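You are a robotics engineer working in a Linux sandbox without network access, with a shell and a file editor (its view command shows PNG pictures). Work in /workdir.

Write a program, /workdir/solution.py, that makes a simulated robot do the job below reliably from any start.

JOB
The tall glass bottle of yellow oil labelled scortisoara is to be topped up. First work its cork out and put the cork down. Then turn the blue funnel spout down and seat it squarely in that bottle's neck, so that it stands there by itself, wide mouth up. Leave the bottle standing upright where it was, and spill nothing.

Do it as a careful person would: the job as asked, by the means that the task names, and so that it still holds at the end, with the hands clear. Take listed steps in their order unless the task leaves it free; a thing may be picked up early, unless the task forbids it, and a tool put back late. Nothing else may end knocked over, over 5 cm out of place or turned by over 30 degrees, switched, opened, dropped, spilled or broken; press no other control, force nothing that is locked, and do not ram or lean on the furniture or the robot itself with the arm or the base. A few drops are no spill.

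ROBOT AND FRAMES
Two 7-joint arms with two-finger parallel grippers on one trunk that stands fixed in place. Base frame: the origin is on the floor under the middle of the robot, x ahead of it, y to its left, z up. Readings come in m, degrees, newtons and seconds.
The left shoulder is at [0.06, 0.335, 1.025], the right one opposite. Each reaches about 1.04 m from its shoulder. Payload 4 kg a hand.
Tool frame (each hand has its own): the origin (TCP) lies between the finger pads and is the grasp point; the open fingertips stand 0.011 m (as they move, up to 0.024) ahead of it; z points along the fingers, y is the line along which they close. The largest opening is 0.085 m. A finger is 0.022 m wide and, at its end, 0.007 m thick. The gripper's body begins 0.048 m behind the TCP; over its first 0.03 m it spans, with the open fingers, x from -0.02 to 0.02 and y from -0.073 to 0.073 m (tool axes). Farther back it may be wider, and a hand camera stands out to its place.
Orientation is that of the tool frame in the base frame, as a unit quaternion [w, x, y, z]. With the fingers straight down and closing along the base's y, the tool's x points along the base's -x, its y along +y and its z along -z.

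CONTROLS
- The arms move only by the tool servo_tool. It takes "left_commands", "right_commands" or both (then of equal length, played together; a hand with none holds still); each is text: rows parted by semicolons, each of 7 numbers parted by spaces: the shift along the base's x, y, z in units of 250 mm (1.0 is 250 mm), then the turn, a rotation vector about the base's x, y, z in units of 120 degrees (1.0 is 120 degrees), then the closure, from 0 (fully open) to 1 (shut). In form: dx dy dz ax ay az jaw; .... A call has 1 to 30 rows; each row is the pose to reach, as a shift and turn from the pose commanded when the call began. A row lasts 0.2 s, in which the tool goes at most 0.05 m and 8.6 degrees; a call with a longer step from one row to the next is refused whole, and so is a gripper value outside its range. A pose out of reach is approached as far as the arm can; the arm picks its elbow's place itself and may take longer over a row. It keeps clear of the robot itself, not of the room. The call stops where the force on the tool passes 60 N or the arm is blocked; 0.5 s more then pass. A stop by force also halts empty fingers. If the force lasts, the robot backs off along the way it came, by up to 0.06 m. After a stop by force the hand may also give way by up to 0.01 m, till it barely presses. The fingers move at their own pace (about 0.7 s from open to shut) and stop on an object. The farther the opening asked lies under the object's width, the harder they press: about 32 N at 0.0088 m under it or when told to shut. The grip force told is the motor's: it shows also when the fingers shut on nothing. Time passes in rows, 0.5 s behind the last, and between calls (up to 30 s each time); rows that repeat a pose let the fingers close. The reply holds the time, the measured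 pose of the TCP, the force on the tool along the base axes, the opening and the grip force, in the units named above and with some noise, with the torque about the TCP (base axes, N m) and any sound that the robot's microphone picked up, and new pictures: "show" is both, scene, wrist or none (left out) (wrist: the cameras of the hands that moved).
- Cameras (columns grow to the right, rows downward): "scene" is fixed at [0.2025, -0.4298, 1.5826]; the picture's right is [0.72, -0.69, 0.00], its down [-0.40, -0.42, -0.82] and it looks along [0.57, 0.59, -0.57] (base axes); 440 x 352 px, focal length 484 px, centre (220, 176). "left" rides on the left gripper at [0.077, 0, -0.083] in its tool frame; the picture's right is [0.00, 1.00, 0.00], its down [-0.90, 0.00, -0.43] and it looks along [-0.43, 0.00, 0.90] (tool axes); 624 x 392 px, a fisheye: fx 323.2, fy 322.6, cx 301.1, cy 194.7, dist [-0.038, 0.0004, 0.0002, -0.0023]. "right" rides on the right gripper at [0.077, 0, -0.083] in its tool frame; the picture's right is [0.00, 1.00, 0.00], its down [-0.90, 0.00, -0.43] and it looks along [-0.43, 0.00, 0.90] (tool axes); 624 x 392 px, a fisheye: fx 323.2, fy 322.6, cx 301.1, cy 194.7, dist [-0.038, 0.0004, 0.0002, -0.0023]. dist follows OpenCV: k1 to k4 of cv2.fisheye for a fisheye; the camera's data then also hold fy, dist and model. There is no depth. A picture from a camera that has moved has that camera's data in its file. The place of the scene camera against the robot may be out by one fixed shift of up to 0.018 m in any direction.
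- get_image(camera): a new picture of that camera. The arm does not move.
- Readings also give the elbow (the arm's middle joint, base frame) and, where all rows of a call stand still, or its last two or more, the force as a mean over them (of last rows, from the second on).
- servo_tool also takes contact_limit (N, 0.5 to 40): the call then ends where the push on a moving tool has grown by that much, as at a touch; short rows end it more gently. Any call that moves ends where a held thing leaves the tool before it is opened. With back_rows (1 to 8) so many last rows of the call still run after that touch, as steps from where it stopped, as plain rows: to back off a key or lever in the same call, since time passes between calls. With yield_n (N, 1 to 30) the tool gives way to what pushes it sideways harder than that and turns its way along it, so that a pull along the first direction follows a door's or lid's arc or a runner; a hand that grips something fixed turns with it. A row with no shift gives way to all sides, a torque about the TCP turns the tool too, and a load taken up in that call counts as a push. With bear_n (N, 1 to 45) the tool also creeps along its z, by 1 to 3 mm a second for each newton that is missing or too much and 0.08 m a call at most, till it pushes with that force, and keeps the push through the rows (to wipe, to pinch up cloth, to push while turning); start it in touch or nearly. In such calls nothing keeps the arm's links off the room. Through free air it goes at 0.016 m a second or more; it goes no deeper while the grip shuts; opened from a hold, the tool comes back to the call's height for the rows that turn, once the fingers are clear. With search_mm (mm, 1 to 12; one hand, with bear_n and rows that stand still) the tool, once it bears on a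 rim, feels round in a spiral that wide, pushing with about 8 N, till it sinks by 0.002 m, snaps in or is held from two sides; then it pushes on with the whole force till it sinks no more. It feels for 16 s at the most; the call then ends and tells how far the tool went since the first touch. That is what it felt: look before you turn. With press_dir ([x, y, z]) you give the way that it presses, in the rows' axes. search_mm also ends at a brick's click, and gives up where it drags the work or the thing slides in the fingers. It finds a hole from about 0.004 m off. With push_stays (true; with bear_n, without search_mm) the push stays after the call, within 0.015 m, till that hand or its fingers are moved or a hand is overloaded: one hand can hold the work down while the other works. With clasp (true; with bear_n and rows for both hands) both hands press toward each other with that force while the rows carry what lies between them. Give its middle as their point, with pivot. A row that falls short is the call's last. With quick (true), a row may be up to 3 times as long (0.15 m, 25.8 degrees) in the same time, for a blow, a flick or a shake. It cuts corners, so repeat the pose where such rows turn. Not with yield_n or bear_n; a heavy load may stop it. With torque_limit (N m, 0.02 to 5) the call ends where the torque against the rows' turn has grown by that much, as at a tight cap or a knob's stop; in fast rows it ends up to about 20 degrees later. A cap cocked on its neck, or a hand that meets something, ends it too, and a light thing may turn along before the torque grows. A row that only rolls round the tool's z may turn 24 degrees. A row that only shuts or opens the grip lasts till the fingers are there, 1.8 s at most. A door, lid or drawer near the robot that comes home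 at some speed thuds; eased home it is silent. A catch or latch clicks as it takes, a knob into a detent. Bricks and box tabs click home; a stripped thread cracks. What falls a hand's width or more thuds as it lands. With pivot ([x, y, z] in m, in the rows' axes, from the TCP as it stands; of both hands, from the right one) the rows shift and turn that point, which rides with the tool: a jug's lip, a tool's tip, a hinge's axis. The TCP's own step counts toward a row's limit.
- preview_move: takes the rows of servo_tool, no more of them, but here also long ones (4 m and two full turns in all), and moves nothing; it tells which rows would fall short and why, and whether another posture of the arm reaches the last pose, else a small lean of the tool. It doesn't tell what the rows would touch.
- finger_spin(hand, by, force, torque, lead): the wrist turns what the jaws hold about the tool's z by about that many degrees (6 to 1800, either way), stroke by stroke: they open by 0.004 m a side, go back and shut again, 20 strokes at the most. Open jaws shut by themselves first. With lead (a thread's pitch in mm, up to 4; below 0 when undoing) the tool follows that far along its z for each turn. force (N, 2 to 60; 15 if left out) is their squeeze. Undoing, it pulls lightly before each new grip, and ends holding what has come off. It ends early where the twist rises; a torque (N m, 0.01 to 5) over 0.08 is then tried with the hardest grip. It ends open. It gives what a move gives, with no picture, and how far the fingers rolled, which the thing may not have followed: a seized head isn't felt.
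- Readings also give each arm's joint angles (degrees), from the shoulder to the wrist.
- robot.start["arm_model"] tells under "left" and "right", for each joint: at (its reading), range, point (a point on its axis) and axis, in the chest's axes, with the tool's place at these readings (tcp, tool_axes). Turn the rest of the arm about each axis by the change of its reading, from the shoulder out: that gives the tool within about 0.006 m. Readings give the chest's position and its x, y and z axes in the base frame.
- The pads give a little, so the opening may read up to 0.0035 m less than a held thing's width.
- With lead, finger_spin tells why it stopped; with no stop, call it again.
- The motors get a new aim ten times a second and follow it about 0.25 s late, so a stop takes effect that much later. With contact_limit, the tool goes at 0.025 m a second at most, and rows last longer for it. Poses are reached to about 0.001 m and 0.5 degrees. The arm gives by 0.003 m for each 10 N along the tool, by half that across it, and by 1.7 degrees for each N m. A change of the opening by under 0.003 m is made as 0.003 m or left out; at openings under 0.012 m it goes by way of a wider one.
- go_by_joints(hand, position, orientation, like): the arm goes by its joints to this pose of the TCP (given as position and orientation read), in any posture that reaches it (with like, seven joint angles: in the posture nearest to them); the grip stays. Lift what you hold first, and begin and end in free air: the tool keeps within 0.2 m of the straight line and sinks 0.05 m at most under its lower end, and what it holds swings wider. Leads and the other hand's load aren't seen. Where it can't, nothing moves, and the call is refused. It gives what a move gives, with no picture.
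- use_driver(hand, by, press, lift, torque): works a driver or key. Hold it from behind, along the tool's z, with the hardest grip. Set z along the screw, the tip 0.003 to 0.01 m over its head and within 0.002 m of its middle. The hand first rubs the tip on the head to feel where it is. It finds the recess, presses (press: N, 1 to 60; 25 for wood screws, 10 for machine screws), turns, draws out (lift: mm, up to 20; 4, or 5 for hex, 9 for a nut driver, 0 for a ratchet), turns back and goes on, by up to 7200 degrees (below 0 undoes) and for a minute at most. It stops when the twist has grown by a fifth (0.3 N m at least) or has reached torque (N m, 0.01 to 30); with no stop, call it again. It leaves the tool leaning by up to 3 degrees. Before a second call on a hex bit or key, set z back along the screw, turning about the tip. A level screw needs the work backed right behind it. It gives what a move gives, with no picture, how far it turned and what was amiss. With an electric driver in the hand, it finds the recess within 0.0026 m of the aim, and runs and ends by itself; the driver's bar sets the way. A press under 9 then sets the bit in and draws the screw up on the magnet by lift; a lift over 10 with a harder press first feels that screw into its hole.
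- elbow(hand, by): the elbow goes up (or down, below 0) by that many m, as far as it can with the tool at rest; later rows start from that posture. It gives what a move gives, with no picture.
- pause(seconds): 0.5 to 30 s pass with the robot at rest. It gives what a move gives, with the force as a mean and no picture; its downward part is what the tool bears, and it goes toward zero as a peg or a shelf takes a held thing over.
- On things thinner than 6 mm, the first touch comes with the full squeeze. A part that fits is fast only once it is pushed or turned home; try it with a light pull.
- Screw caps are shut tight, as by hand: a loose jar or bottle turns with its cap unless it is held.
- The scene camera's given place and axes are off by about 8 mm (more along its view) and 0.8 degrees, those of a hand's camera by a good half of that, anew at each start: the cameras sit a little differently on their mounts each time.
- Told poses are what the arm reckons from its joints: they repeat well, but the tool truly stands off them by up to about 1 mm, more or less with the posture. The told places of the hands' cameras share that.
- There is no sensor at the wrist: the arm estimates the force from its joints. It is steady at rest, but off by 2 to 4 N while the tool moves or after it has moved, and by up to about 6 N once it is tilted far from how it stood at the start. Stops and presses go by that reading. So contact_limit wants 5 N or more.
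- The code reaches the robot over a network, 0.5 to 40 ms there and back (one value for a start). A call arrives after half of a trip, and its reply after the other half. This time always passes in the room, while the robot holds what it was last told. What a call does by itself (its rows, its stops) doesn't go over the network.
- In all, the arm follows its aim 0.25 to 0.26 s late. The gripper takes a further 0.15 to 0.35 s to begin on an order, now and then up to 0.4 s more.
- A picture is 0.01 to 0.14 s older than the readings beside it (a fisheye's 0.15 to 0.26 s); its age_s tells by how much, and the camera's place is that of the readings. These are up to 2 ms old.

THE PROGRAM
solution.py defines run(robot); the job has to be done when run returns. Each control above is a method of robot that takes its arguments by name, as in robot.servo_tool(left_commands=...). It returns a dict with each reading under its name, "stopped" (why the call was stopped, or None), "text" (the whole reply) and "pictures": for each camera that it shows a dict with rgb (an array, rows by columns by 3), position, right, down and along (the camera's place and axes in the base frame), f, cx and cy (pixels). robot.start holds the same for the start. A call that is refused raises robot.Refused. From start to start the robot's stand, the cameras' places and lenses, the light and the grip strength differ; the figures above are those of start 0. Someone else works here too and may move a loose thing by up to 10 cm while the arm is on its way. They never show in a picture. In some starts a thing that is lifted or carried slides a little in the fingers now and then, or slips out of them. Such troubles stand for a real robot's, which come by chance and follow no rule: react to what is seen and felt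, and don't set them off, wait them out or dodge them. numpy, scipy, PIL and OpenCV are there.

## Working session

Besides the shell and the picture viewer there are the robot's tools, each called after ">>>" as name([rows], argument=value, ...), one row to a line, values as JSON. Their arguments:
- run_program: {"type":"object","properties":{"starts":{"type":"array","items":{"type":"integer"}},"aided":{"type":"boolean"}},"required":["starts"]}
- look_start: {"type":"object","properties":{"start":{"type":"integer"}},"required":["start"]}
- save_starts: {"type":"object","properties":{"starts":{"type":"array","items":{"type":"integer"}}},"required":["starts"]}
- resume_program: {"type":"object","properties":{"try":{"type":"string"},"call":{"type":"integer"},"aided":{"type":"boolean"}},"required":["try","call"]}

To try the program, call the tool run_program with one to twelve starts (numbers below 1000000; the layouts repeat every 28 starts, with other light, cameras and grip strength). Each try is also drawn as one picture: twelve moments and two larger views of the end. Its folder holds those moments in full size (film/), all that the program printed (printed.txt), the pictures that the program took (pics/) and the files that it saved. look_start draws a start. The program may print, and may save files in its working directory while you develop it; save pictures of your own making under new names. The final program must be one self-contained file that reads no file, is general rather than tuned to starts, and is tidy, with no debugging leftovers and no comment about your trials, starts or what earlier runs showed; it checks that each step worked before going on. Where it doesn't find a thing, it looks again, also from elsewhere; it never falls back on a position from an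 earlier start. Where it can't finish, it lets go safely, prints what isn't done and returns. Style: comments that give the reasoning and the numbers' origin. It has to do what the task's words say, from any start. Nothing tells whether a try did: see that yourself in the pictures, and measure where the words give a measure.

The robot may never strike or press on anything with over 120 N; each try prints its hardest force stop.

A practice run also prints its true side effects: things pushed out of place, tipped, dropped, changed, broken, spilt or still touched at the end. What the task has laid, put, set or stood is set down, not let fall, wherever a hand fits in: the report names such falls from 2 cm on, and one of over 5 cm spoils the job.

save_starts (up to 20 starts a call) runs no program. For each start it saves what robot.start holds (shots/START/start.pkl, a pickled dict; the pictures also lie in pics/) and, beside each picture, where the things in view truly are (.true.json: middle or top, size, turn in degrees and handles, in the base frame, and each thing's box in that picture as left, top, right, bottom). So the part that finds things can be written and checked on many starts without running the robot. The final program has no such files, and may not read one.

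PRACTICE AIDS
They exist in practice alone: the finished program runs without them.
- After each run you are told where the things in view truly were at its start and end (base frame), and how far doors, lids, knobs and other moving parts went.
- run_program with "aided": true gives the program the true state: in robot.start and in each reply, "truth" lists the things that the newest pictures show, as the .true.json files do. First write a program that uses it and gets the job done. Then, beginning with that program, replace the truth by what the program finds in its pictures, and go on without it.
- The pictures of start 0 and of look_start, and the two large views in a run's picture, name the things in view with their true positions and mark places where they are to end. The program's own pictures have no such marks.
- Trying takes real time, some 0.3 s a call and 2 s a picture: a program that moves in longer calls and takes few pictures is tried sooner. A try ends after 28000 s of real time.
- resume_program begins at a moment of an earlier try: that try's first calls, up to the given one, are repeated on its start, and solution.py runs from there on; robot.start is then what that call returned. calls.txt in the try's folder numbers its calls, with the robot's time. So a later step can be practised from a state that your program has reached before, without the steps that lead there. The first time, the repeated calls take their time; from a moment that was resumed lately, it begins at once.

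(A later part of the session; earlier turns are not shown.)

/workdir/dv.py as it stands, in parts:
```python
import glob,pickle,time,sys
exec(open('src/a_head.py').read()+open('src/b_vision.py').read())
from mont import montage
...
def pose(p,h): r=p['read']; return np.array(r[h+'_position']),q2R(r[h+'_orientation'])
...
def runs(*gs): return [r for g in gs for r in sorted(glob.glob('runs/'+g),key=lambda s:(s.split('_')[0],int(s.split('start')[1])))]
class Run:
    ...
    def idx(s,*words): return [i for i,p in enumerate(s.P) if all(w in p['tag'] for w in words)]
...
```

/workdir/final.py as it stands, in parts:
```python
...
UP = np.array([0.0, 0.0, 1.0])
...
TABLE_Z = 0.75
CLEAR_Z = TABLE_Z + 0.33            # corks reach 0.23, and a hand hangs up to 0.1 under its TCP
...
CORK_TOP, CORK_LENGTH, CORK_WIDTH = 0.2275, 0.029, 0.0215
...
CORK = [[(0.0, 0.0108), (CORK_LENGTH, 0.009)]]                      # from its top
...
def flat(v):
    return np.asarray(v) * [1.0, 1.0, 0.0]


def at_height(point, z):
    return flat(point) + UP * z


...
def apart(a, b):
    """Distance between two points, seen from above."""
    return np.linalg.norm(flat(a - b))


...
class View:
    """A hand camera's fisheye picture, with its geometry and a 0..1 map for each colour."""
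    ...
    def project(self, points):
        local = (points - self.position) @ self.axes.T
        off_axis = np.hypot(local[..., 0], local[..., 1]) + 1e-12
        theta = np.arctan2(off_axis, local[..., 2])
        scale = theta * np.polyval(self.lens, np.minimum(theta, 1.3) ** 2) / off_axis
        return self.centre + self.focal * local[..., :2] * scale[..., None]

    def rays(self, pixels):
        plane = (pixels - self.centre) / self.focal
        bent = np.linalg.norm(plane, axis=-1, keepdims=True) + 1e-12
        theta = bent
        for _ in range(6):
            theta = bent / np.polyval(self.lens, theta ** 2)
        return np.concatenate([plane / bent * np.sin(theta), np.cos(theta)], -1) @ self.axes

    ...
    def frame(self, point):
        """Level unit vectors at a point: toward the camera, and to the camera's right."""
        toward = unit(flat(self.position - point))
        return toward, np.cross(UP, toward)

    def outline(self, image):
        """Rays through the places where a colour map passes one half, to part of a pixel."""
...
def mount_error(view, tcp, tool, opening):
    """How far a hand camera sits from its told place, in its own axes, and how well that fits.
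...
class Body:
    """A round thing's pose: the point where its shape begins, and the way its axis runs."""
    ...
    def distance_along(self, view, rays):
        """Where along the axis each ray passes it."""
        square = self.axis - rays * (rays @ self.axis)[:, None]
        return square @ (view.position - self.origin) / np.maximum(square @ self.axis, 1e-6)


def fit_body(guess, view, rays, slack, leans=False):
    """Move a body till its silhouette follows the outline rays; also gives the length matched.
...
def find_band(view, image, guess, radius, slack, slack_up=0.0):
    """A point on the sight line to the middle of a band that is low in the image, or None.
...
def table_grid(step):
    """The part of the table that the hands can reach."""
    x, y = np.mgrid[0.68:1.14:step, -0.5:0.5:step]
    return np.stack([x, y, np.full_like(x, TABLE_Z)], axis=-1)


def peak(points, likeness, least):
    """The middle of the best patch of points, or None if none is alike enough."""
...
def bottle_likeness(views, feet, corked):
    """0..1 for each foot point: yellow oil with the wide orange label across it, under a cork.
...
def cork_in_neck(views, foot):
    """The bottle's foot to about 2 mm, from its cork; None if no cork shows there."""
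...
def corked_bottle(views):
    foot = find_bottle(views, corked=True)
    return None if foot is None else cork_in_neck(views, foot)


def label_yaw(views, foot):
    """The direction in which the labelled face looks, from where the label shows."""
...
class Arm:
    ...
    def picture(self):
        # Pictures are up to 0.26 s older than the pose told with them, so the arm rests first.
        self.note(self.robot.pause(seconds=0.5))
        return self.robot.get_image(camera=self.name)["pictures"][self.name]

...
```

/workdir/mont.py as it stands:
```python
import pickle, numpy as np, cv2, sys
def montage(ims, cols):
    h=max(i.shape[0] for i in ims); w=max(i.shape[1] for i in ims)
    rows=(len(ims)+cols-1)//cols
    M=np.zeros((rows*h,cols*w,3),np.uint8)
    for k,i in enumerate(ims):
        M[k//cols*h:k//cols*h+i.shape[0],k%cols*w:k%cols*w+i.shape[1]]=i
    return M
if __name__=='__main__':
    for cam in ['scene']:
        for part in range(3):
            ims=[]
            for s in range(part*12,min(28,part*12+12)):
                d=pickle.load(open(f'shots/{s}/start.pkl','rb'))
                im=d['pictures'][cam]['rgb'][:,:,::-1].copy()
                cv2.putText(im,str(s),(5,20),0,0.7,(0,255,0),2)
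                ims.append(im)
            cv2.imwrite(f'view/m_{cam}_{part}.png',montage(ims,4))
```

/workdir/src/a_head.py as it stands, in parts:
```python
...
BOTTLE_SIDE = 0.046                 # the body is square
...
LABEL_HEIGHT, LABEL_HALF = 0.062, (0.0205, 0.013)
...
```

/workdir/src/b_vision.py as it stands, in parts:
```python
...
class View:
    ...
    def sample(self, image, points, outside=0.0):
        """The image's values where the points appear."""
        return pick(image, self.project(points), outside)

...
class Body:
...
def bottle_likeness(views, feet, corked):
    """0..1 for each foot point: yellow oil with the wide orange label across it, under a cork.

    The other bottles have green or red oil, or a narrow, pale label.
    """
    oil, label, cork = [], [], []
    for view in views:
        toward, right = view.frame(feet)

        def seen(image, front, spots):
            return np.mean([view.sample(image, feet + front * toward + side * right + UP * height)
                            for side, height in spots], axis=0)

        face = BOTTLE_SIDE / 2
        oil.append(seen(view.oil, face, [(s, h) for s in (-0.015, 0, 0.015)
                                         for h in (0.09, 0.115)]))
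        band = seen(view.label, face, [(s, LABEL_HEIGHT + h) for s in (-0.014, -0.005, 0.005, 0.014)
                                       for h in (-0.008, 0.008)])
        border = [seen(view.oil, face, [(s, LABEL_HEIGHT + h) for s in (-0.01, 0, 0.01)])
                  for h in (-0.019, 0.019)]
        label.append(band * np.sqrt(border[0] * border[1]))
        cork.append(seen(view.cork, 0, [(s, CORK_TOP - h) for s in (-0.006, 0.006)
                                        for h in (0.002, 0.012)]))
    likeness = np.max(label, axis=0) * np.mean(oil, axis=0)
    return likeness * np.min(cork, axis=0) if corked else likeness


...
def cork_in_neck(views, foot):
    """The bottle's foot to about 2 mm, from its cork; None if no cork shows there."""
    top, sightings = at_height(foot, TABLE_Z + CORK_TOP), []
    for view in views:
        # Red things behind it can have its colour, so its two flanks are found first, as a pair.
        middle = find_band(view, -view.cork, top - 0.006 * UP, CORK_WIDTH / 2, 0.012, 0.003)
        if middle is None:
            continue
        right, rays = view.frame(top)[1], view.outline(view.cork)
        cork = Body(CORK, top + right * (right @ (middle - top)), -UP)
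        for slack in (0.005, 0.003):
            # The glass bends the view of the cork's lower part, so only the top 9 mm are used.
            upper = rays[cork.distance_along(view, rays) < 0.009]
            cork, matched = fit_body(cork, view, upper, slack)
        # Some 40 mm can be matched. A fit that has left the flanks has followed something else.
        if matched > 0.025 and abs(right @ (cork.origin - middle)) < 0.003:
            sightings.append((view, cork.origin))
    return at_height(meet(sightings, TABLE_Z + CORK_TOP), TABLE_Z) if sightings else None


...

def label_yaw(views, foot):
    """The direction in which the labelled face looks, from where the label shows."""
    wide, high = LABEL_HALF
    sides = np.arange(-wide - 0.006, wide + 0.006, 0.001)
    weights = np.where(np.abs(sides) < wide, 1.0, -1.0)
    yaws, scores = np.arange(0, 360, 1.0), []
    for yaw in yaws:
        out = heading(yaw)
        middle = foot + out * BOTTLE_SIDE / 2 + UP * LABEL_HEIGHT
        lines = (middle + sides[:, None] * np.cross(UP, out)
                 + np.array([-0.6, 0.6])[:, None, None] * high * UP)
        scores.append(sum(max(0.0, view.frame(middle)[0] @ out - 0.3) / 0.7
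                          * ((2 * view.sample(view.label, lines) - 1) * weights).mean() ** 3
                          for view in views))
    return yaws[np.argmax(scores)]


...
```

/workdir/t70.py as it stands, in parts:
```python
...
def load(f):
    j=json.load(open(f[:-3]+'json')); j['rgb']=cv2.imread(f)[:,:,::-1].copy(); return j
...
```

>>> run_program(starts=[79,80,81,82,83,84,85,86,87,88,89,90], aided=false)

```text
start 79: the program ran to its end; ended at 140 s after 95 calls; force stops 0; side effects: none; picture: runs/032_start79/film.png
truly, at the start (base frame, m): oil bottle middle [0.889, -0.038, 0.855], turned -52.0 degrees; funnel middle [0.88, 0.14, 0.812], turned -90.0 degrees
truly, at the end (base frame, m): oil bottle middle [0.889, -0.039, 0.855], turned -53.0 degrees; funnel middle [0.895, -0.031, 0.977], turned 52.0 degrees; cork middle [0.883, -0.176, 0.964], turned -16.0 degrees; cork middle [0.884, -0.253, 0.963], turned -1.0 degrees; cork middle [0.889, -0.331, 0.965], turned -36.0 degrees; cork middle [0.97, -0.216, 0.968], turned -15.0 degrees; oil bottle middle [0.883, -0.176, 0.856], turned -16.0 degrees; cork middle [0.95, -0.336, 0.966], turned -35.0 degrees; oil bottle middle [0.884, -0.253, 0.855], turned -1.0 degrees; cork middle [0.785, -0.086, 0.764], turned -64.0 degrees; oil bottle middle [0.889, -0.331, 0.856], turned -36.0 degrees; oil bottle middle [0.97, -0.216, 0.858], turned -15.0 degrees; oil bottle middle [0.95, -0.336, 0.857], turned -35.0 degrees; pliers handle middle [1.071, -0.327, 0.762], turned to -0.0 degrees (shut 0.0, open 7.0); pliers middle [1.11, -0.325, 0.761], turned 60.0 degrees
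truly, parts that move: pliers handle turns from 0 (shut) to 7 (open) degrees: -0 at the start, -0 to -0 on the way, -0 at the end; tare button slides from 0 (shut) to 1 (open) mm: -0 at the start, -0 to -0 on the way, -0 at the end; scale power button slides from 0 (shut) to 1 (open) mm: -0 at the start, -0 to -0 on the way, -0 at the end

start 80: the program ran to its end; ended at 136 s after 95 calls; force stops 0; side effects: none; picture: runs/032_start80/film.png
truly, at the start (base frame, m): oil bottle middle [0.889, 0.012, 0.855], turned -52.0 degrees; funnel middle [0.88, 0.19, 0.812], turned -90.0 degrees
truly, at the end (base frame, m): oil bottle middle [0.889, 0.012, 0.855], turned -52.0 degrees; funnel middle [0.894, 0.02, 0.976], turned 53.0 degrees; cork middle [0.883, -0.126, 0.964], turned -16.0 degrees; cork middle [0.884, -0.203, 0.963], turned -1.0 degrees; cork middle [0.889, -0.281, 0.965], turned -36.0 degrees; cork middle [0.97, -0.166, 0.968], turned -15.0 degrees; cork middle [0.95, -0.286, 0.966], turned -35.0 degrees; oil bottle middle [0.883, -0.126, 0.856], turned -16.0 degrees; oil bottle middle [0.884, -0.203, 0.855], turned -1.0 degrees; cork middle [0.783, -0.04, 0.764], turned -52.0 degrees; oil bottle middle [0.889, -0.281, 0.856], turned -36.0 degrees; oil bottle middle [0.97, -0.166, 0.858], turned -15.0 degrees; oil bottle middle [0.95, -0.286, 0.857], turned -35.0 degrees; pliers handle middle [1.071, -0.277, 0.762], turned to -0.0 degrees (shut 0.0, open 7.0); pliers middle [1.11, -0.275, 0.761], turned 60.0 degrees
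truly, parts that move: tare button slides from 0 (shut) to 1 (open) mm: -0 at the start, -0 to -0 on the way, -0 at the end; pliers handle turns from 0 (shut) to 7 (open) degrees: -0 at the start, -0 to -0 on the way, -0 at the end; scale power button slides from 0 (shut) to 1 (open) mm: -0 at the start, -0 to -0 on the way, -0 at the end

start 81: the program ran to its end; ended at 142 s after 95 calls; force stops 0; side effects: none; picture: runs/032_start81/film.png
truly, at the start (base frame, m): oil bottle middle [0.889, -0.038, 0.855], turned -52.0 degrees; funnel middle [0.88, 0.14, 0.812], turned -90.0 degrees
truly, at the end (base frame, m): oil bottle middle [0.89, -0.039, 0.855], turned -49.0 degrees; funnel middle [0.895, -0.03, 0.976], turned 56.0 degrees; cork middle [0.883, -0.176, 0.964], turned -16.0 degrees; cork middle [0.884, -0.253, 0.963], turned -1.0 degrees; cork middle [0.889, -0.331, 0.965], turned -36.0 degrees; cork middle [0.97, -0.216, 0.968], turned -15.0 degrees; cork middle [0.95, -0.336, 0.966], turned -35.0 degrees; oil bottle middle [0.883, -0.176, 0.856], turned -16.0 degrees; oil bottle middle [0.884, -0.253, 0.855], turned -1.0 degrees; cork middle [0.784, -0.088, 0.764], turned -71.0 degrees; oil bottle middle [0.889, -0.331, 0.856], turned -36.0 degrees; oil bottle middle [0.97, -0.216, 0.858], turned -15.0 degrees; oil bottle middle [0.95, -0.336, 0.857], turned -35.0 degrees; pliers handle middle [1.071, -0.327, 0.762], turned to -0.0 degrees (shut 0.0, open 7.0); pliers middle [1.11, -0.325, 0.761], turned 60.0 degrees
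truly, parts that move: pliers handle turns from 0 (shut) to 7 (open) degrees: -0 at the start, -0 to -0 on the way, -0 at the end; tare button slides from 0 (shut) to 1 (open) mm: -0 at the start, -0 to -0 on the way, -0 at the end; scale power button slides from 0 (shut) to 1 (open) mm: -0 at the start, -0 to -0 on the way, -0 at the end

start 82: the program ran to its end; ended at 158 s after 108 calls; force stops 0; side effects: none; picture: runs/032_start82/film.png
truly, at the start (base frame, m): oil bottle middle [0.889, 0.012, 0.855], turned -52.0 degrees; funnel middle [0.88, 0.19, 0.812], turned -90.0 degrees
truly, at the end (base frame, m): oil bottle middle [0.89, 0.012, 0.855], turned -46.0 degrees; funnel middle [0.894, 0.021, 0.976], turned 60.0 degrees; cork middle [0.883, -0.126, 0.964], turned -16.0 degrees; cork middle [0.884, -0.203, 0.963], turned -1.0 degrees; cork middle [0.889, -0.281, 0.965], turned -36.0 degrees; cork middle [0.97, -0.166, 0.968], turned -15.0 degrees; oil bottle middle [0.883, -0.126, 0.856], turned -16.0 degrees; cork middle [0.95, -0.286, 0.966], turned -35.0 degrees; oil bottle middle [0.884, -0.203, 0.855], turned -1.0 degrees; cork middle [0.783, -0.034, 0.764], turned -48.0 degrees; oil bottle middle [0.889, -0.281, 0.856], turned -36.0 degrees; oil bottle middle [0.97, -0.166, 0.858], turned -15.0 degrees; oil bottle middle [0.95, -0.286, 0.857], turned -35.0 degrees; pliers handle middle [1.071, -0.277, 0.762], turned to -0.0 degrees (shut 0.0, open 7.0); pliers middle [1.11, -0.275, 0.761], turned 60.0 degrees
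truly, parts that move: tare button slides from 0 (shut) to 1 (open) mm: -0 at the start, -0 to -0 on the way, -0 at the end; pliers handle turns from 0 (shut) to 7 (open) degrees: -0 at the start, -0 to -0 on the way, -0 at the end; scale power button slides from 0 (shut) to 1 (open) mm: -0 at the start, -0 to -0 on the way, -0 at the end

start 83: the program ran to its end; ended at 140 s after 90 calls; force stops 0; side effects: none; picture: runs/032_start83/film.png
truly, at the start (base frame, m): oil bottle middle [0.889, 0.012, 0.855], turned -52.0 degrees; funnel middle [0.88, 0.19, 0.812], turned -90.0 degrees
truly, at the end (base frame, m): oil bottle middle [0.89, 0.012, 0.855], turned -50.0 degrees; funnel middle [0.895, 0.021, 0.976], turned 55.0 degrees; cork middle [0.883, -0.126, 0.964], turned -16.0 degrees; cork middle [0.884, -0.203, 0.963], turned -1.0 degrees; cork middle [0.889, -0.281, 0.965], turned -36.0 degrees; cork middle [0.97, -0.166, 0.968], turned -15.0 degrees; oil bottle middle [0.883, -0.126, 0.856], turned -16.0 degrees; cork middle [0.95, -0.286, 0.966], turned -35.0 degrees; oil bottle middle [0.884, -0.203, 0.855], turned -1.0 degrees; cork middle [0.784, -0.034, 0.764], turned -51.0 degrees; oil bottle middle [0.889, -0.281, 0.856], turned -36.0 degrees; oil bottle middle [0.97, -0.166, 0.858], turned -15.0 degrees; oil bottle middle [0.95, -0.286, 0.857], turned -35.0 degrees; scale power button middle [0.926, -0.406, 0.769], slid to -0.0 (shut 0.0, open 0.001); pliers handle middle [1.071, -0.277, 0.762], turned to -0.0 degrees (shut 0.0, open 7.0); note spike middle [1.009, -0.398, 0.865], turned -28.0 degrees
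truly, parts that move: tare button slides from 0 (shut) to 1 (open) mm: -0 at the start, -0 to -0 on the way, -0 at the end; pliers handle turns from 0 (shut) to 7 (open) degrees: -0 at the start, -0 to -0 on the way, -0 at the end; scale power button slides from 0 (shut) to 1 (open) mm: -0 at the start, -0 to -0 on the way, -0 at the end

start 84: the program ran to its end; ended at 157 s after 103 calls; force stops 0; side effects: none; picture: runs/032_start84/film.png
truly, at the start (base frame, m): oil bottle middle [0.889, -0.088, 0.855], turned -52.0 degrees; funnel middle [0.88, 0.09, 0.812], turned -90.0 degrees
truly, at the end (base frame, m): oil bottle middle [0.889, -0.089, 0.855], turned -48.0 degrees; funnel middle [0.894, -0.081, 0.976], turned 58.0 degrees; cork middle [0.883, -0.226, 0.964], turned -16.0 degrees; cork middle [0.884, -0.303, 0.963], turned -1.0 degrees; cork middle [0.889, -0.381, 0.965], turned -36.0 degrees; cork middle [0.97, -0.266, 0.968], turned -15.0 degrees; oil bottle middle [0.883, -0.226, 0.856], turned -16.0 degrees; cork middle [0.95, -0.386, 0.966], turned -35.0 degrees; oil bottle middle [0.884, -0.303, 0.855], turned -1.0 degrees; cork middle [0.784, -0.14, 0.764], turned -50.0 degrees; oil bottle middle [0.889, -0.381, 0.856], turned -36.0 degrees; oil bottle middle [0.97, -0.266, 0.858], turned -15.0 degrees; oil bottle middle [0.95, -0.386, 0.857], turned -35.0 degrees; scale power button middle [0.926, -0.506, 0.769], slid to -0.0 (shut 0.0, open 0.001); pliers handle middle [1.071, -0.377, 0.762], turned to -0.0 degrees (shut 0.0, open 7.0); note spike middle [1.009, -0.498, 0.865], turned -28.0 degrees
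truly, parts that move: pliers handle turns from 0 (shut) to 7 (open) degrees: -0 at the start, -0 to -0 on the way, -0 at the end; tare button slides from 0 (shut) to 1 (open) mm: -0 at the start, -0 to -0 on the way, -0 at the end; scale power button slides from 0 (shut) to 1 (open) mm: -0 at the start, -0 to -0 on the way, -0 at the end

start 85: the program ran to its end; ended at 138 s after 95 calls; force stops 0; side effects: none; picture: runs/032_start85/film.png
truly, at the start (base frame, m): oil bottle middle [0.889, -0.038, 0.855], turned -52.0 degrees; funnel middle [0.88, 0.14, 0.812], turned -90.0 degrees
truly, at the end (base frame, m): oil bottle middle [0.89, -0.038, 0.855], turned -50.0 degrees; funnel middle [0.895, -0.03, 0.976], turned 55.0 degrees; cork middle [0.883, -0.176, 0.964], turned -16.0 degrees; cork middle [0.884, -0.253, 0.963], turned -1.0 degrees; cork middle [0.889, -0.331, 0.965], turned -36.0 degrees; cork middle [0.97, -0.216, 0.968], turned -15.0 degrees; oil bottle middle [0.883, -0.176, 0.856], turned -16.0 degrees; cork middle [0.95, -0.336, 0.966], turned -35.0 degrees; oil bottle middle [0.884, -0.253, 0.855], turned -1.0 degrees; cork middle [0.783, -0.085, 0.764], turned -52.0 degrees; oil bottle middle [0.889, -0.331, 0.856], turned -36.0 degrees; oil bottle middle [0.97, -0.216, 0.858], turned -15.0 degrees; oil bottle middle [0.95, -0.336, 0.857], turned -35.0 degrees; pliers handle middle [1.071, -0.327, 0.762], turned to -0.0 degrees (shut 0.0, open 7.0); pliers middle [1.11, -0.325, 0.761], turned 60.0 degrees
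truly, parts that move: pliers handle turns from 0 (shut) to 7 (open) degrees: -0 at the start, -0 to -0 on the way, -0 at the end; tare button slides from 0 (shut) to 1 (open) mm: -0 at the start, -0 to -0 on the way, -0 at the end; scale power button slides from 0 (shut) to 1 (open) mm: -0 at the start, -0 to -0 on the way, -0 at the end

start 86: the program ran to its end; ended at 162 s after 108 calls; force stops 0; side effects: none; picture: runs/032_start86/film.png
truly, at the start (base frame, m): oil bottle middle [0.889, 0.012, 0.855], turned -52.0 degrees; funnel middle [0.88, 0.19, 0.812], turned -90.0 degrees
truly, at the end (base frame, m): oil bottle middle [0.889, 0.011, 0.855], turned -50.0 degrees; funnel middle [0.895, 0.02, 0.976], turned 55.0 degrees; cork middle [0.883, -0.126, 0.964], turned -16.0 degrees; cork middle [0.884, -0.203, 0.963], turned -1.0 degrees; cork middle [0.889, -0.281, 0.965], turned -36.0 degrees; cork middle [0.97, -0.166, 0.968], turned -15.0 degrees; cork middle [0.95, -0.286, 0.966], turned -35.0 degrees; oil bottle middle [0.883, -0.126, 0.856], turned -16.0 degrees; oil bottle middle [0.884, -0.203, 0.855], turned -1.0 degrees; cork middle [0.785, -0.039, 0.764], turned -52.0 degrees; oil bottle middle [0.889, -0.281, 0.856], turned -36.0 degrees; oil bottle middle [0.97, -0.166, 0.858], turned -15.0 degrees; oil bottle middle [0.95, -0.286, 0.857], turned -35.0 degrees; pliers handle middle [1.071, -0.277, 0.762], turned to -0.0 degrees (shut 0.0, open 7.0); pliers middle [1.11, -0.275, 0.761], turned 60.0 degrees
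truly, parts that move: tare button slides from 0 (shut) to 1 (open) mm: -0 at the start, -0 to -0 on the way, -0 at the end; pliers handle turns from 0 (shut) to 7 (open) degrees: -0 at the start, -0 to -0 on the way, -0 at the end; scale power button slides from 0 (shut) to 1 (open) mm: -0 at the start, -0 to -0 on the way, -0 at the end

start 87: the program ran to its end; ended at 139 s after 95 calls; force stops 0; side effects: none; picture: runs/032_start87/film.png
truly, at the start (base frame, m): oil bottle middle [0.889, -0.088, 0.855], turned -52.0 degrees; funnel middle [0.88, 0.09, 0.812], turned -90.0 degrees
truly, at the end (base frame, m): oil bottle middle [0.89, -0.088, 0.855], turned -52.0 degrees; funnel middle [0.896, -0.08, 0.976], turned 53.0 degrees; cork middle [0.883, -0.226, 0.964], turned -16.0 degrees; cork middle [0.884, -0.303, 0.963], turned -1.0 degrees; cork middle [0.889, -0.381, 0.965], turned -36.0 degrees; cork middle [0.97, -0.266, 0.968], turned -15.0 degrees; oil bottle middle [0.883, -0.226, 0.856], turned -16.0 degrees; cork middle [0.95, -0.386, 0.966], turned -35.0 degrees; oil bottle middle [0.884, -0.303, 0.855], turned -1.0 degrees; cork middle [0.783, -0.134, 0.764], turned -77.0 degrees; oil bottle middle [0.889, -0.381, 0.856], turned -36.0 degrees; oil bottle middle [0.97, -0.266, 0.858], turned -15.0 degrees; oil bottle middle [0.95, -0.386, 0.857], turned -35.0 degrees; pliers handle middle [1.071, -0.377, 0.762], turned to -0.0 degrees (shut 0.0, open 7.0); note spike middle [1.009, -0.498, 0.865], turned -28.0 degrees; pliers middle [1.11, -0.375, 0.761], turned 60.0 degrees
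truly, parts that move: pliers handle turns from 0 (shut) to 7 (open) degrees: -0 at the start, -0 to -0 on the way, -0 at the end; tare button slides from 0 (shut) to 1 (open) mm: -0 at the start, -0 to -0 on the way, -0 at the end; scale power button slides from 0 (shut) to 1 (open) mm: -0 at the start, -0 to -0 on the way, -0 at the end

start 88: the program ran to its end; ended at 138 s after 95 calls; force stops 0; side effects: none; picture: runs/032_start88/film.png
truly, at the start (base frame, m): oil bottle middle [0.889, -0.038, 0.855], turned -52.0 degrees; funnel middle [0.88, 0.14, 0.812], turned -90.0 degrees
truly, at the end (base frame, m): oil bottle middle [0.89, -0.039, 0.855], turned -49.0 degrees; funnel middle [0.895, -0.03, 0.976], turned 57.0 degrees; cork middle [0.883, -0.176, 0.964], turned -16.0 degrees; cork middle [0.884, -0.253, 0.963], turned -1.0 degrees; cork middle [0.889, -0.331, 0.965], turned -36.0 degrees; cork middle [0.97, -0.216, 0.968], turned -15.0 degrees; oil bottle middle [0.883, -0.176, 0.856], turned -16.0 degrees; cork middle [0.95, -0.336, 0.966], turned -35.0 degrees; oil bottle middle [0.884, -0.253, 0.855], turned -1.0 degrees; cork middle [0.783, -0.09, 0.764], turned -28.0 degrees; oil bottle middle [0.889, -0.331, 0.856], turned -36.0 degrees; oil bottle middle [0.97, -0.216, 0.858], turned -15.0 degrees; oil bottle middle [0.95, -0.336, 0.857], turned -35.0 degrees; pliers handle middle [1.071, -0.327, 0.762], turned to -0.0 degrees (shut 0.0, open 7.0); pliers middle [1.11, -0.325, 0.761], turned 60.0 degrees
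truly, parts that move: pliers handle turns from 0 (shut) to 7 (open) degrees: -0 at the start, -0 to -0 on the way, -0 at the end; tare button slides from 0 (shut) to 1 (open) mm: -0 at the start, -0 to -0 on the way, -0 at the end; scale power button slides from 0 (shut) to 1 (open) mm: -0 at the start, -0 to -0 on the way, -0 at the end

start 89: the program ran to its end; ended at 134 s after 90 calls; force stops 0; side effects: none; picture: runs/032_start89/film.png
truly, at the start (base frame, m): oil bottle middle [0.889, 0.012, 0.855], turned -52.0 degrees; funnel middle [0.88, 0.19, 0.812], turned -90.0 degrees
truly, at the end (base frame, m): oil bottle middle [0.888, 0.01, 0.855], turned -51.0 degrees; funnel middle [0.893, 0.018, 0.976], turned 54.0 degrees; cork middle [0.883, -0.126, 0.964], turned -16.0 degrees; cork middle [0.884, -0.203, 0.963], turned -1.0 degrees; cork middle [0.889, -0.281, 0.965], turned -36.0 degrees; cork middle [0.97, -0.166, 0.968], turned -15.0 degrees; cork middle [0.95, -0.286, 0.966], turned -35.0 degrees; oil bottle middle [0.883, -0.126, 0.856], turned -16.0 degrees; oil bottle middle [0.884, -0.203, 0.855], turned -1.0 degrees; cork middle [0.782, -0.04, 0.764], turned -52.0 degrees; oil bottle middle [0.889, -0.281, 0.856], turned -36.0 degrees; oil bottle middle [0.97, -0.166, 0.858], turned -15.0 degrees; oil bottle middle [0.95, -0.286, 0.857], turned -35.0 degrees; pliers handle middle [1.071, -0.277, 0.762], turned to -0.0 degrees (shut 0.0, open 7.0); pliers middle [1.11, -0.275, 0.761], turned 60.0 degrees; kitchen scale middle [0.887, -0.487, 0.759], turned -172.0 degrees
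truly, parts that move: tare button slides from 0 (shut) to 1 (open) mm: -0 at the start, -0 to -0 on the way, -0 at the end; pliers handle turns from 0 (shut) to 7 (open) degrees: -0 at the start, -0 to -0 on the way, -0 at the end; scale power button slides from 0 (shut) to 1 (open) mm: -0 at the start, -0 to -0 on the way, -0 at the end

start 90: the program ran to its end; ended at 192 s after 143 calls; force stops 0; side effects: none; picture: runs/032_start90/film.png
truly, at the start (base frame, m): oil bottle middle [0.889, -0.088, 0.855], turned -52.0 degrees; funnel middle [0.88, 0.09, 0.812], turned -90.0 degrees
truly, at the end (base frame, m): oil bottle middle [0.888, -0.086, 0.855], turned -46.0 degrees; funnel middle [0.893, -0.077, 0.976], turned 59.0 degrees; cork middle [0.883, -0.226, 0.964], turned -16.0 degrees; cork middle [0.884, -0.303, 0.963], turned -1.0 degrees; cork middle [0.889, -0.381, 0.965], turned -36.0 degrees; cork middle [0.97, -0.266, 0.968], turned -15.0 degrees; oil bottle middle [0.883, -0.226, 0.856], turned -16.0 degrees; cork middle [0.95, -0.386, 0.966], turned -35.0 degrees; oil bottle middle [0.884, -0.303, 0.855], turned -1.0 degrees; cork middle [0.779, -0.14, 0.764], turned -76.0 degrees; oil bottle middle [0.889, -0.381, 0.856], turned -36.0 degrees; oil bottle middle [0.97, -0.266, 0.858], turned -15.0 degrees; oil bottle middle [0.95, -0.386, 0.857], turned -35.0 degrees; pliers handle middle [1.071, -0.377, 0.762], turned to -0.0 degrees (shut 0.0, open 7.0); note spike middle [1.009, -0.498, 0.865], turned -28.0 degrees; pliers middle [1.11, -0.375, 0.761], turned 60.0 degrees
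truly, parts that move: tare button slides from 0 (shut) to 1 (open) mm: -0 at the start, -0 to -0 on the way, -0 at the end; pliers handle turns from 0 (shut) to 7 (open) degrees: -0 at the start, -0 to -0 on the way, -0 at the end
```

```bash
cd /workdir && cp solution.py good2.py && cp -r src src_good2 && cat runs/032_start*/printed.txt; awk '{printf "%s", ($4=="servo_tool"?"m":($4=="get_image"?"P":($4=="pause"?"":"J")))} END{print ""}' runs/032_start90/calls.txt; awk '{printf "%s", ($4=="servo_tool"?"m":($4=="get_image"?"P":($4=="pause"?"":"J")))} END{print ""}' runs/032_start89/calls.txt; ls runs/032_start90/pics | grep png | tr '\n' ' '
```

```text
JPJPPPmmPPmmPPmmmmPPmPmPmmmmmPPmmmPPmmPPmmmmPPmPmPmPmPmmmmmmmmmPmmmmmmPPmmPmPmmmmmmmmPmmmPPmPPmmmmmmmmmPmmmm
JPJPPPmmmmPPmPmPmPmPmmmmmmmmmPmmmmmmPPmmPmPmmmmmmmmPmmmPPmmmmmmmmmPmmmm
000_left.png 000_right.png 000_scene.png 004_left.png 008_right.png 010_left.png 012_right.png 017_left.png 019_right.png 024_left.png 026_right.png 033_left.png 035_right.png 039_right.png 043_right.png 052_left.png 054_right.png 060_left.png 062_right.png 067_left.png 069_right.png 076_left.png 079_right.png 083_right.png 086_right.png 090_right.png 093_right.png 107_right.png 117_left.png 119_right.png 123_left.png 127_left.png 139_right.png 144_left.png 146_right.png 150_left.png 152_right.png 164_right.png 
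```

View /workdir/runs/032_start90/film.png

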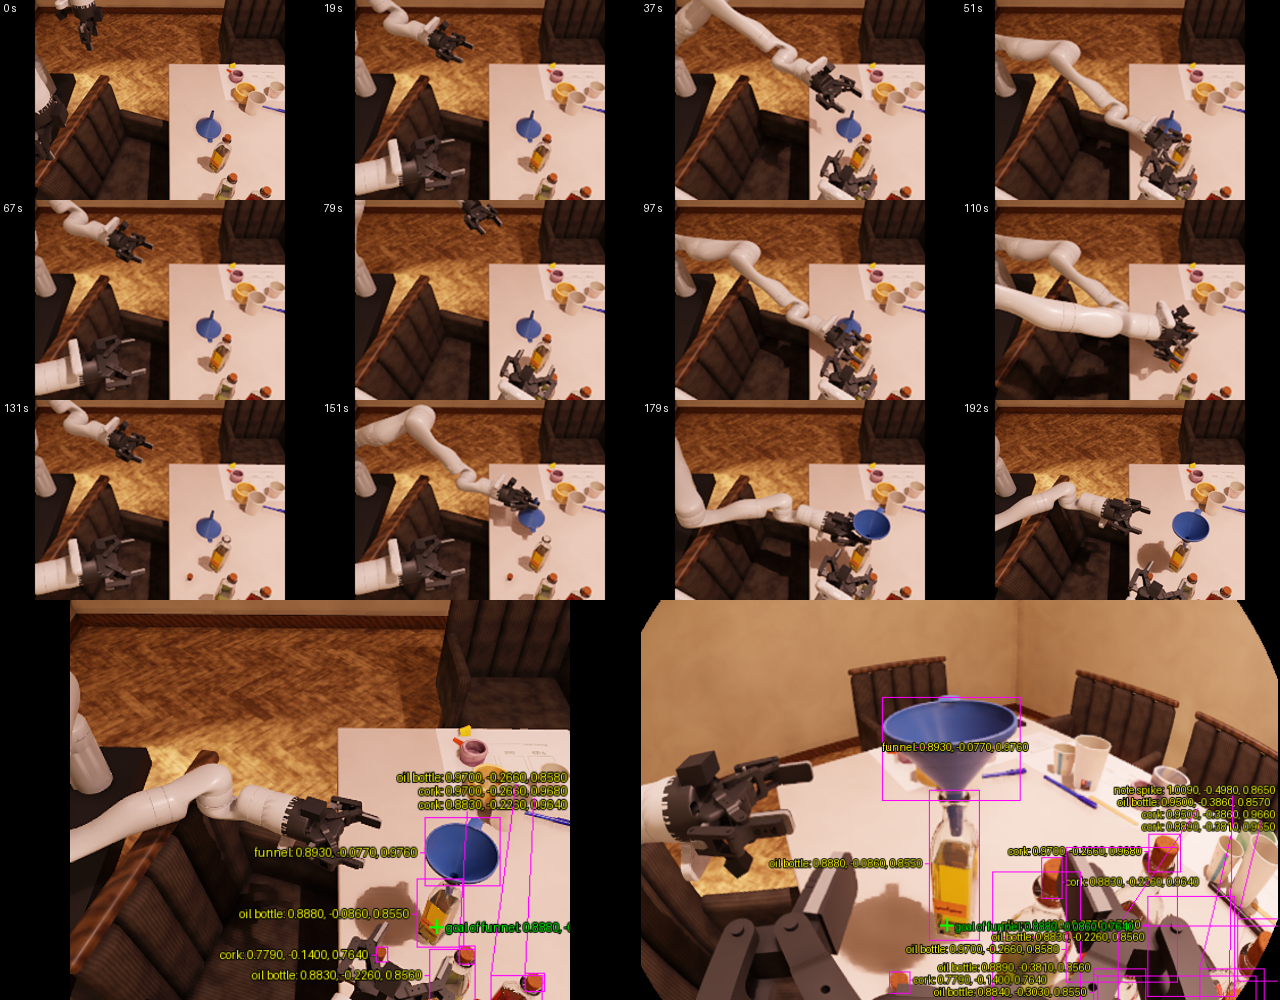

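```bash
cd /workdir && cat > fin.py <<'EOF'
# load the pictures of a try of the clean program
from dv import *
import json
_REF=None
class Fin:
    def __init__(s,r):
        s.F=[f for f in sorted(glob.glob(f'runs/{r}/pics/*.png')) if not f.split('/')[-1].startswith('000')]
        s.P=[dict(json.load(open(f[:-3]+'json')),rgb=cv2.imread(f)[:,:,::-1].copy()) for f in s.F]
        s.E={}
        cam=np.array([[0,1,0],[-.90,0,-.43],[-.43,0,.90]]); 
        global _REF
        if _REF is None:
            R=pickle.load(open('runs/030_start70/pics.pkl','rb'))[3:5]
            _REF=[((np.array(p['position'])-pose(p,p['cam'])[0]),pose(p,p['cam'])[1]) for p in R]
        for i,c in ((0,'left'),(1,'right')):
            y=.22 if c=='left' else -.22
            A=_REF[i][1]; tcp=np.array([.6,y,CLEAR_Z])
            s.E[c],q=mount_error(View(s.P[i]),tcp,A,.0851)
    def V(s,i): return View(s.P[i],s.E['left' if 'left' in s.F[i] else 'right'])
EOF
cat > t90.py <<'EOF'
from fin import *
R=Fin('032_start90'); true=np.array([.889,-.088,.75]); print({k:v*1e3 for k,v in R.E.items()})
feet=table_grid(.005).reshape(-1,3)
def detail(v,b):
    top=at_height(b,TABLE_Z+CORK_TOP); m=find_band(v,-v.cork,top-0.006*UP,CORK_WIDTH/2,.012,.003)
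    if m is None: return 'no band'
    right=v.frame(top)[1]; rays=v.outline(v.cork); c=Body(CORK,top+right*(right@(m-top)),-UP)
    for sl in (.005,.003): c,mt=fit_body(c,v,rays[c.distance_along(v,rays)<.009],sl)
    return 'band %.1f fit %.1f matched %.0f'%(right@(m-true)*1e3,right@(c.origin-true)*1e3,mt*1e3)
for i in (2,4,6):
    vs=[R.V(i),R.V(i+1)]; L=bottle_likeness(vs,feet,True); L2=bottle_likeness(vs,feet,False); b=feet[L.argmax()]
    print(i,'like',round(float(L.max()),2),round(float(L2.max()),2),(b-true)*1e3,[detail(v,b) for v in vs])
for i in (8,9,10,11,18,19,20,21,22,23): print(i,R.F[i][-13:],detail(R.V(i),true))
ims=[]
for i in (2,3,8,9,11):
    v=R.V(i); k=3; c=np.int32(v.project(true+(CORK_TOP-.01)*UP)*k); y0=max(c[1]-110,0)
    im=cv2.resize(R.P[i]['rgb'][:,:,::-1],None,fx=k,fy=k,interpolation=cv2.INTER_CUBIC); m=cv2.resize(cv2.cvtColor(np.uint8(v.cork*255),cv2.COLOR_GRAY2BGR),None,fx=k,fy=k)
    ims.append(np.vstack([x[y0:y0+220,c[0]-120:c[0]+120] for x in (im,m)]))
cv2.imwrite('view/v.png',np.hstack(ims))
EOF
python3 t90.py
```

```text
{'left': array([-1.3,  2.4,  6.3]), 'right': array([ -3.7,  -0.5, -12.0])}
2 like 0.19 0.75 [16.0 -7.0  0.0] ['band 2.4 fit 4.1 matched 0', 'band 5.7 fit 6.9 matched 29']
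4 like 0.19 0.75 [11.0 -2.0  0.0] ['band 2.2 fit 4.0 matched 0', 'band 5.9 fit 7.2 matched 28']
6 like 0.48 0.71 [ 11.0   3.0   0.0] ['no band', 'band 6.3 fit 7.0 matched 32']
8 /033_left.png band 0.6 fit 0.5 matched 38
9 035_right.png band 3.6 fit 3.3 matched 30
10 039_right.png band 3.6 fit 3.3 matched 30
11 043_right.png band 3.6 fit 3.3 matched 30
18 /076_left.png band 0.4 fit 0.4 matched 35
19 079_right.png band 3.6 fit 3.1 matched 28
20 083_right.png band 3.4 fit 3.0 matched 29
21 086_right.png band 3.4 fit 3.1 matched 29
22 090_right.png band 3.6 fit 3.2 matched 27
23 093_right.png band 1.6 fit 1.5 matched 40
```

View /workdir/view/v.png

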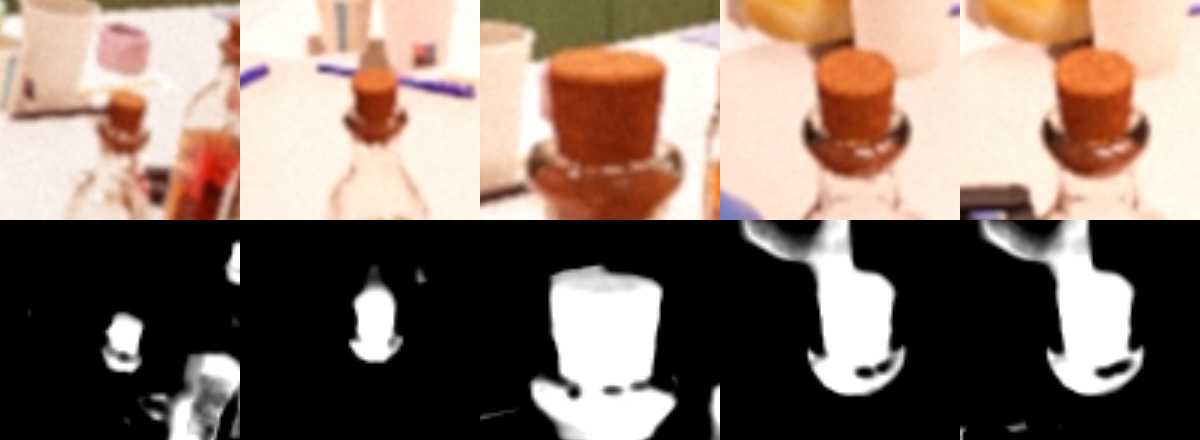

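```bash
cd /workdir && cat > t90b.py <<'EOF'
from fin import *
R=Fin('032_start90'); true=np.array([.889,-.088,.75]); rng=np.random.default_rng(0)
for k in range(5):
    w=cork_in_neck([R.V(9)],true+flat(rng.normal(0,.004,3)))
    print(None if w is None else (w-true)*1e3,[None if (f:=cork_in_neck([R.V(i)],w)) is None else round(apart(f,w)*1e3,1) for i in (10,11,19,20,21,22)] if w is not None else '')
feet=table_grid(.005).reshape(-1,3)
Y={}
rows=[]
for r in runs('029_*','032_*'):
    R=Fin(r[5:]); vs=[R.V(2),R.V(3)]; row=[r[5:]]
    L0=bottle_likeness(vs,feet,False); y0=min((-.088,-.038,.012),key=lambda y:abs(y-feet[L0.argmax()][1])); true=np.array([.889,y0,.75])
    ck=[v.cork.copy() for v in vs]
    for d in (1,5,7):
        for v,c in zip(vs,ck): v.cork=cv2.dilate(c,np.ones((d,d),np.uint8))
        L=bottle_likeness(vs,feet,True); p=peak(feet,L,0); far=np.linalg.norm(feet-true,axis=1)>.05
        for v,c in zip(vs,ck): v.cork=c
        f=cork_in_neck(vs,p)
        row.append('%.2f/%.2f e%.0f>%s'%(L.max(),L[far].max(),apart(p,true)*1e3,None if f is None else round(apart(f,true)*1e3)))
    print(*row,sep='  ')
EOF
python3 t90b.py
```

```text
[ 5.3  2.4  0.0] [np.float64(0.2), np.float64(0.1), np.float64(0.5), np.float64(0.8), np.float64(0.6), np.float64(0.8)]
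[ 5.3  2.4  0.0] [np.float64(0.2), np.float64(0.2), np.float64(0.5), np.float64(0.8), np.float64(0.7), np.float64(0.8)]
[ 5.5  2.3  0.0] [np.float64(0.1), np.float64(0.2), np.float64(0.5), np.float64(0.8), np.float64(0.6), np.float64(0.7)]
[ 5.1  2.4  0.0] [np.float64(0.4), np.float64(0.3), np.float64(0.6), np.float64(0.9), np.float64(0.8), np.float64(1.0)]
[ 5.1  2.4  0.0] [np.float64(0.4), np.float64(0.3), np.float64(0.6), np.float64(0.9), np.float64(0.8), np.float64(1.0)]
029_start66  0.92/0.04 e3>3  1.00/0.06 e3>3  1.00/0.06 e4>3
029_start67  0.67/0.05 e3>1  1.00/0.05 e4>1  1.00/0.06 e5>1
029_start68  0.68/0.03 e2>5  0.95/0.05 e4>5  0.96/0.07 e1>5
029_start69  0.93/0.02 e6>5  0.96/0.02 e8>6  0.96/0.02 e8>6
029_start70  0.90/0.03 e2>1  0.98/0.07 e3>1  0.98/0.08 e3>1
029_start71  0.44/0.01 e2>3  0.58/0.01 e2>3  0.58/0.01 e2>3
029_start72  0.54/0.02 e5>1  0.86/0.02 e5>1  0.95/0.03 e5>1
029_start73  0.72/0.05 e3>2  0.99/0.05 e1>2  0.99/0.05 e1>2
029_start74  0.81/0.03 e3>2  0.94/0.04 e5>2  0.99/0.04 e5>2
029_start75  0.86/0.04 e4>4  0.97/0.05 e4>4  0.97/0.07 e3>4
029_start76  0.89/0.02 e5>4  0.98/0.04 e5>4  0.98/0.06 e5>4
029_start77  0.62/0.02 e6>5  1.00/0.04 e6>5  1.00/0.04 e6>5
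032_start79  0.65/0.02 e3>4  0.91/0.04 e5>4  0.94/0.04 e5>4
032_start80  0.86/0.02 e6>2  1.00/0.02 e5>2  1.00/0.03 e5>2
032_start81  0.61/0.02 e4>2  0.99/0.02 e5>2  0.99/0.03 e5>2
032_start82  0.38/0.02 e12>1  0.44/0.03 e12>1  0.63/0.04 e11>1
032_start83  0.78/0.03 e5>5  1.00/0.05 e1>5  1.00/0.05 e1>5
032_start84  0.61/0.01 e3>5  0.82/0.03 e3>5  0.84/0.03 e3>5
032_start85  0.51/0.01 e6>3  0.97/0.02 e7>3  0.98/0.02 e9>3
032_start86  0.91/0.02 e1>1  0.98/0.03 e3>1  0.98/0.03 e3>1
032_start87  0.42/0.02 e7>3  0.67/0.03 e3>3  0.79/0.03 e7>3
032_start88  0.84/0.02 e3>1  0.98/0.04 e5>1  0.98/0.04 e5>1
032_start89  0.63/0.02 e2>2  0.99/0.04 e1>3  0.99/0.04 e1>3
032_start90  0.19/0.01 e15>17  0.43/0.02 e13>17  0.52/0.03 e14>17
```

```bash
cd /workdir && sed -n 33,46p runs/032_start90/calls.txt | tr '\n' ';'; echo; cat > t90c.py <<'EOF'
from fin import *
R=Fin('032_start90'); true=np.array([.889,-.088,.75])
b=corked_bottle([R.V(6),R.V(7)]); print('far',(b-true)*1e3,label_yaw([R.V(6),R.V(7)],b))
vs=[R.V(8),R.V(9)]; f=cork_in_neck(vs,b); print('near',(f-true)*1e3,label_yaw(vs,f),'left only',label_yaw(vs[:1],f),'right only',label_yaw(vs[1:],f),'true foot',label_yaw(vs,true))
vs=[R.V(18),R.V(19)]; f=cork_in_neck(vs,true); print('near2',(f-true)*1e3,label_yaw(vs,f))
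out=[]
for r in runs('029_*','032_*'):
    if r.endswith('90'): continue
    R=Fin(r[5:]); vs=[R.V(2),R.V(3)]; b=corked_bottle(vs); ns=[R.V(4),R.V(5)]; f=cork_in_neck(ns,b)
    out.append((label_yaw(vs,b)-218,label_yaw(ns,f)-218,label_yaw(vs+ns,f)-218))
print(np.array(out).T)
R=Fin('032_start90')
ims=[cv2.resize(R.P[i]['rgb'][100:392,130:450,::-1],None,fx=1.2,fy=1.2) for i in (8,11,21,22)]
cv2.imwrite('view/v.png',np.hstack(ims))
EOF
python3 t90c.py
```

```text
33 46.0 s get_image;34 49.6 s servo_tool;35 50.6 s pause;36 50.6 s get_image;37 52.6 s servo_tool;38 54.5 s servo_tool;39 56.0 s servo_tool;40 57.7 s servo_tool;41 60.2 s servo_tool;42 61.2 s pause;43 61.2 s get_image;44 62.2 s pause;45 62.2 s get_image;46 63.0 s servo_tool;
far [ 8.6 -0.9  0.0] 227.0
near [ 1.7 -1.3  0.0] 234.0 left only 0.0 right only 234.0 true foot 237.0
near2 [ 1.4 -0.8  0.0] 233.0
[[  3.0  -3.0  -9.0  -2.0  -3.0  -1.0  -6.0  -4.0  -4.0  -3.0  -5.0  -7.0 -10.0   1.0  -4.0   4.0   6.0  -2.0  -4.0  -1.0  -9.0  -2.0  -3.0]
 [  3.0   0.0  -1.0   0.0   5.0   8.0   1.0   0.0  -2.0   6.0  -4.0  -4.0  -2.0   2.0   4.0   8.0   4.0   5.0   4.0   3.0  -1.0   5.0   3.0]
 [  1.0   0.0  -4.0   0.0   0.0   6.0   0.0  -2.0  -3.0   1.0  -4.0  -6.0  -2.0   1.0   2.0   8.0   1.0  -1.0   4.0   0.0  -1.0   4.0  -1.0]]
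```

View /workdir/view/v.png

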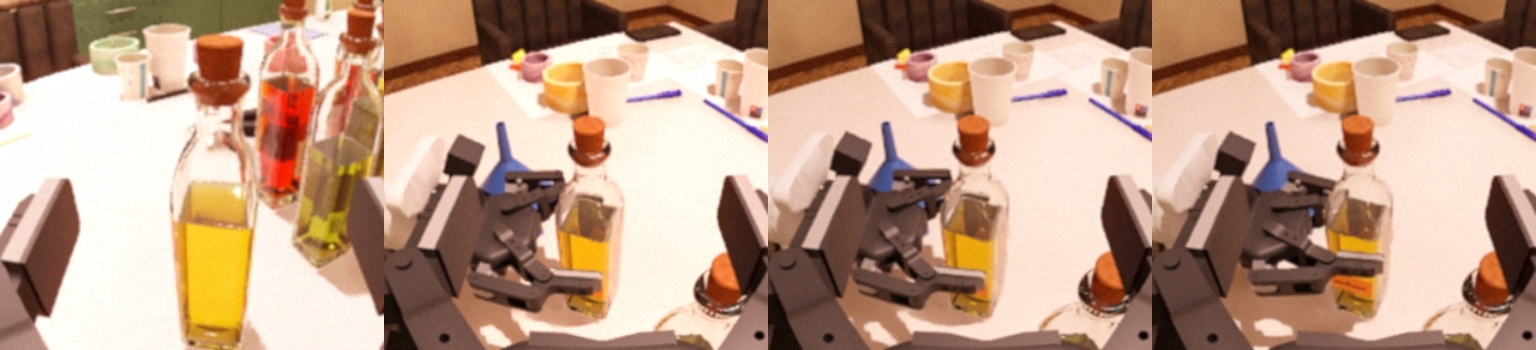

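```bash
cd /workdir && python3 - <<'EOF'
def sub(p,pairs):
    s=open(p).read()
    for a,b in pairs:
        assert s.count(a)==1,(p,a,s.count(a))
        s=s.replace(a,b)
    open(p,'w').write(s)
sub('src/b_vision.py',[
('''        cork.append(seen(view.cork, 0, [(s, CORK_TOP - h) for s in (-0.006, 0.006)
                                        for h in (0.002, 0.012)]))
''','''        # The cork is grown by 3 pixels, as much as the cameras can be out against each other.
        cork.append(seen(cv2.dilate(view.cork, np.ones((7, 7))), 0,
                         [(s, CORK_TOP - h) for s in (-0.006, 0.006) for h in (0.002, 0.012)]))
'''),
('''        if matched > 0.025 and abs''','''        if matched > 0.02 and abs'''),
('''def label_yaw(views, foot):
    """The direction in which the labelled face looks, from where the label shows."""
    wide, high = LABEL_HALF
''','''def body_middle(view, foot):
    """The foot, shifted sideways to the middle of the oil as it shows in this picture."""
    sides, right = np.arange(-0.036, 0.0361, 0.0005), view.frame(foot)[1]
    lines = foot + sides[:, None] * right + np.array([0.085, 0.10])[:, None, None] * UP
    oil = view.sample(view.oil, lines).max(axis=0) > 0.5
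    return foot + right * (sides[oil][[0, -1]].mean() if oil.any() else 0.0)


def label_yaw(views, foot):
    """The direction in which the labelled face looks, from where the label shows on the body.

    A millimetre between the two makes 2.5 degrees, so both are taken from the same picture.
    """
    feet = [body_middle(view, foot) for view in views]
    wide, high = LABEL_HALF
'''),
('''        middle = foot + out * BOTTLE_SIDE / 2 + UP * LABEL_HEIGHT
        lines = (middle + sides[:, None] * np.cross(UP, out)
                 + np.array([-0.6, 0.6])[:, None, None] * high * UP)
        scores.append(sum(max(0.0, view.frame(middle)[0] @ out - 0.3) / 0.7
                          * ((2 * view.sample(view.label, lines) - 1) * weights).mean() ** 3
                          for view in views))
''','''        middle = out * BOTTLE_SIDE / 2 + UP * LABEL_HEIGHT
        lines = (middle + sides[:, None] * np.cross(UP, out)
                 + np.array([-0.6, 0.6])[:, None, None] * high * UP)
        scores.append(sum(max(0.0, view.frame(own + middle)[0] @ out - 0.3) / 0.7
                          * ((2 * view.sample(view.label, own + lines) - 1) * weights).mean() ** 3
                          for view, own in zip(views, feet)))
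'''),
])
EOF
cat > tyaw.py <<'EOF'
from fin import *
import dv
old={}; exec(open('src_good2/a_head.py').read()+open('src_good2/b_vision.py').read(),old)
out=[]
def one(vs,ns):
    b=corked_bottle(vs); f=cork_in_neck(ns,b)
    if f is None: print('no near cork'); f=b
    out.append((old['label_yaw'](vs,b),label_yaw(vs,b),old['label_yaw'](ns,f),label_yaw(ns,f),label_yaw(vs+ns,f)))
for r in runs('029_*','032_*'):
    R=Fin(r[5:]); j=8 if r.endswith('90') else 4
    one([R.V(2),R.V(3)],[R.V(j),R.V(j+1)])
for r in runs('01[678]_*'):
    R=Run(r); one([R.V(i) for i in R.idx('search<hold_bottle')[:2]],[R.V(i) for i in R.idx('reach_bottle')[:2]])
A=np.array(out)-218
print(len(A),'cols: far old, far new, near old, near new, all new'); print('mean',A.mean(0),'sd',A.std(0),'min',A.min(0),'max',A.max(0)); print(A[23])
EOF
python3 tyaw.py
```

```text
60 cols: far old, far new, near old, near new, all new
mean [-3.2 -3.9  1.8  8.4  4.9] sd [ 3.9  3.6  3.7  5.8  7.1] min [-13.0 -14.0  -5.0  -1.0 -11.0] max [  6.0   2.0  16.0  20.0  20.0]
[-2.0 -7.0 16.0 20.0 20.0]
```

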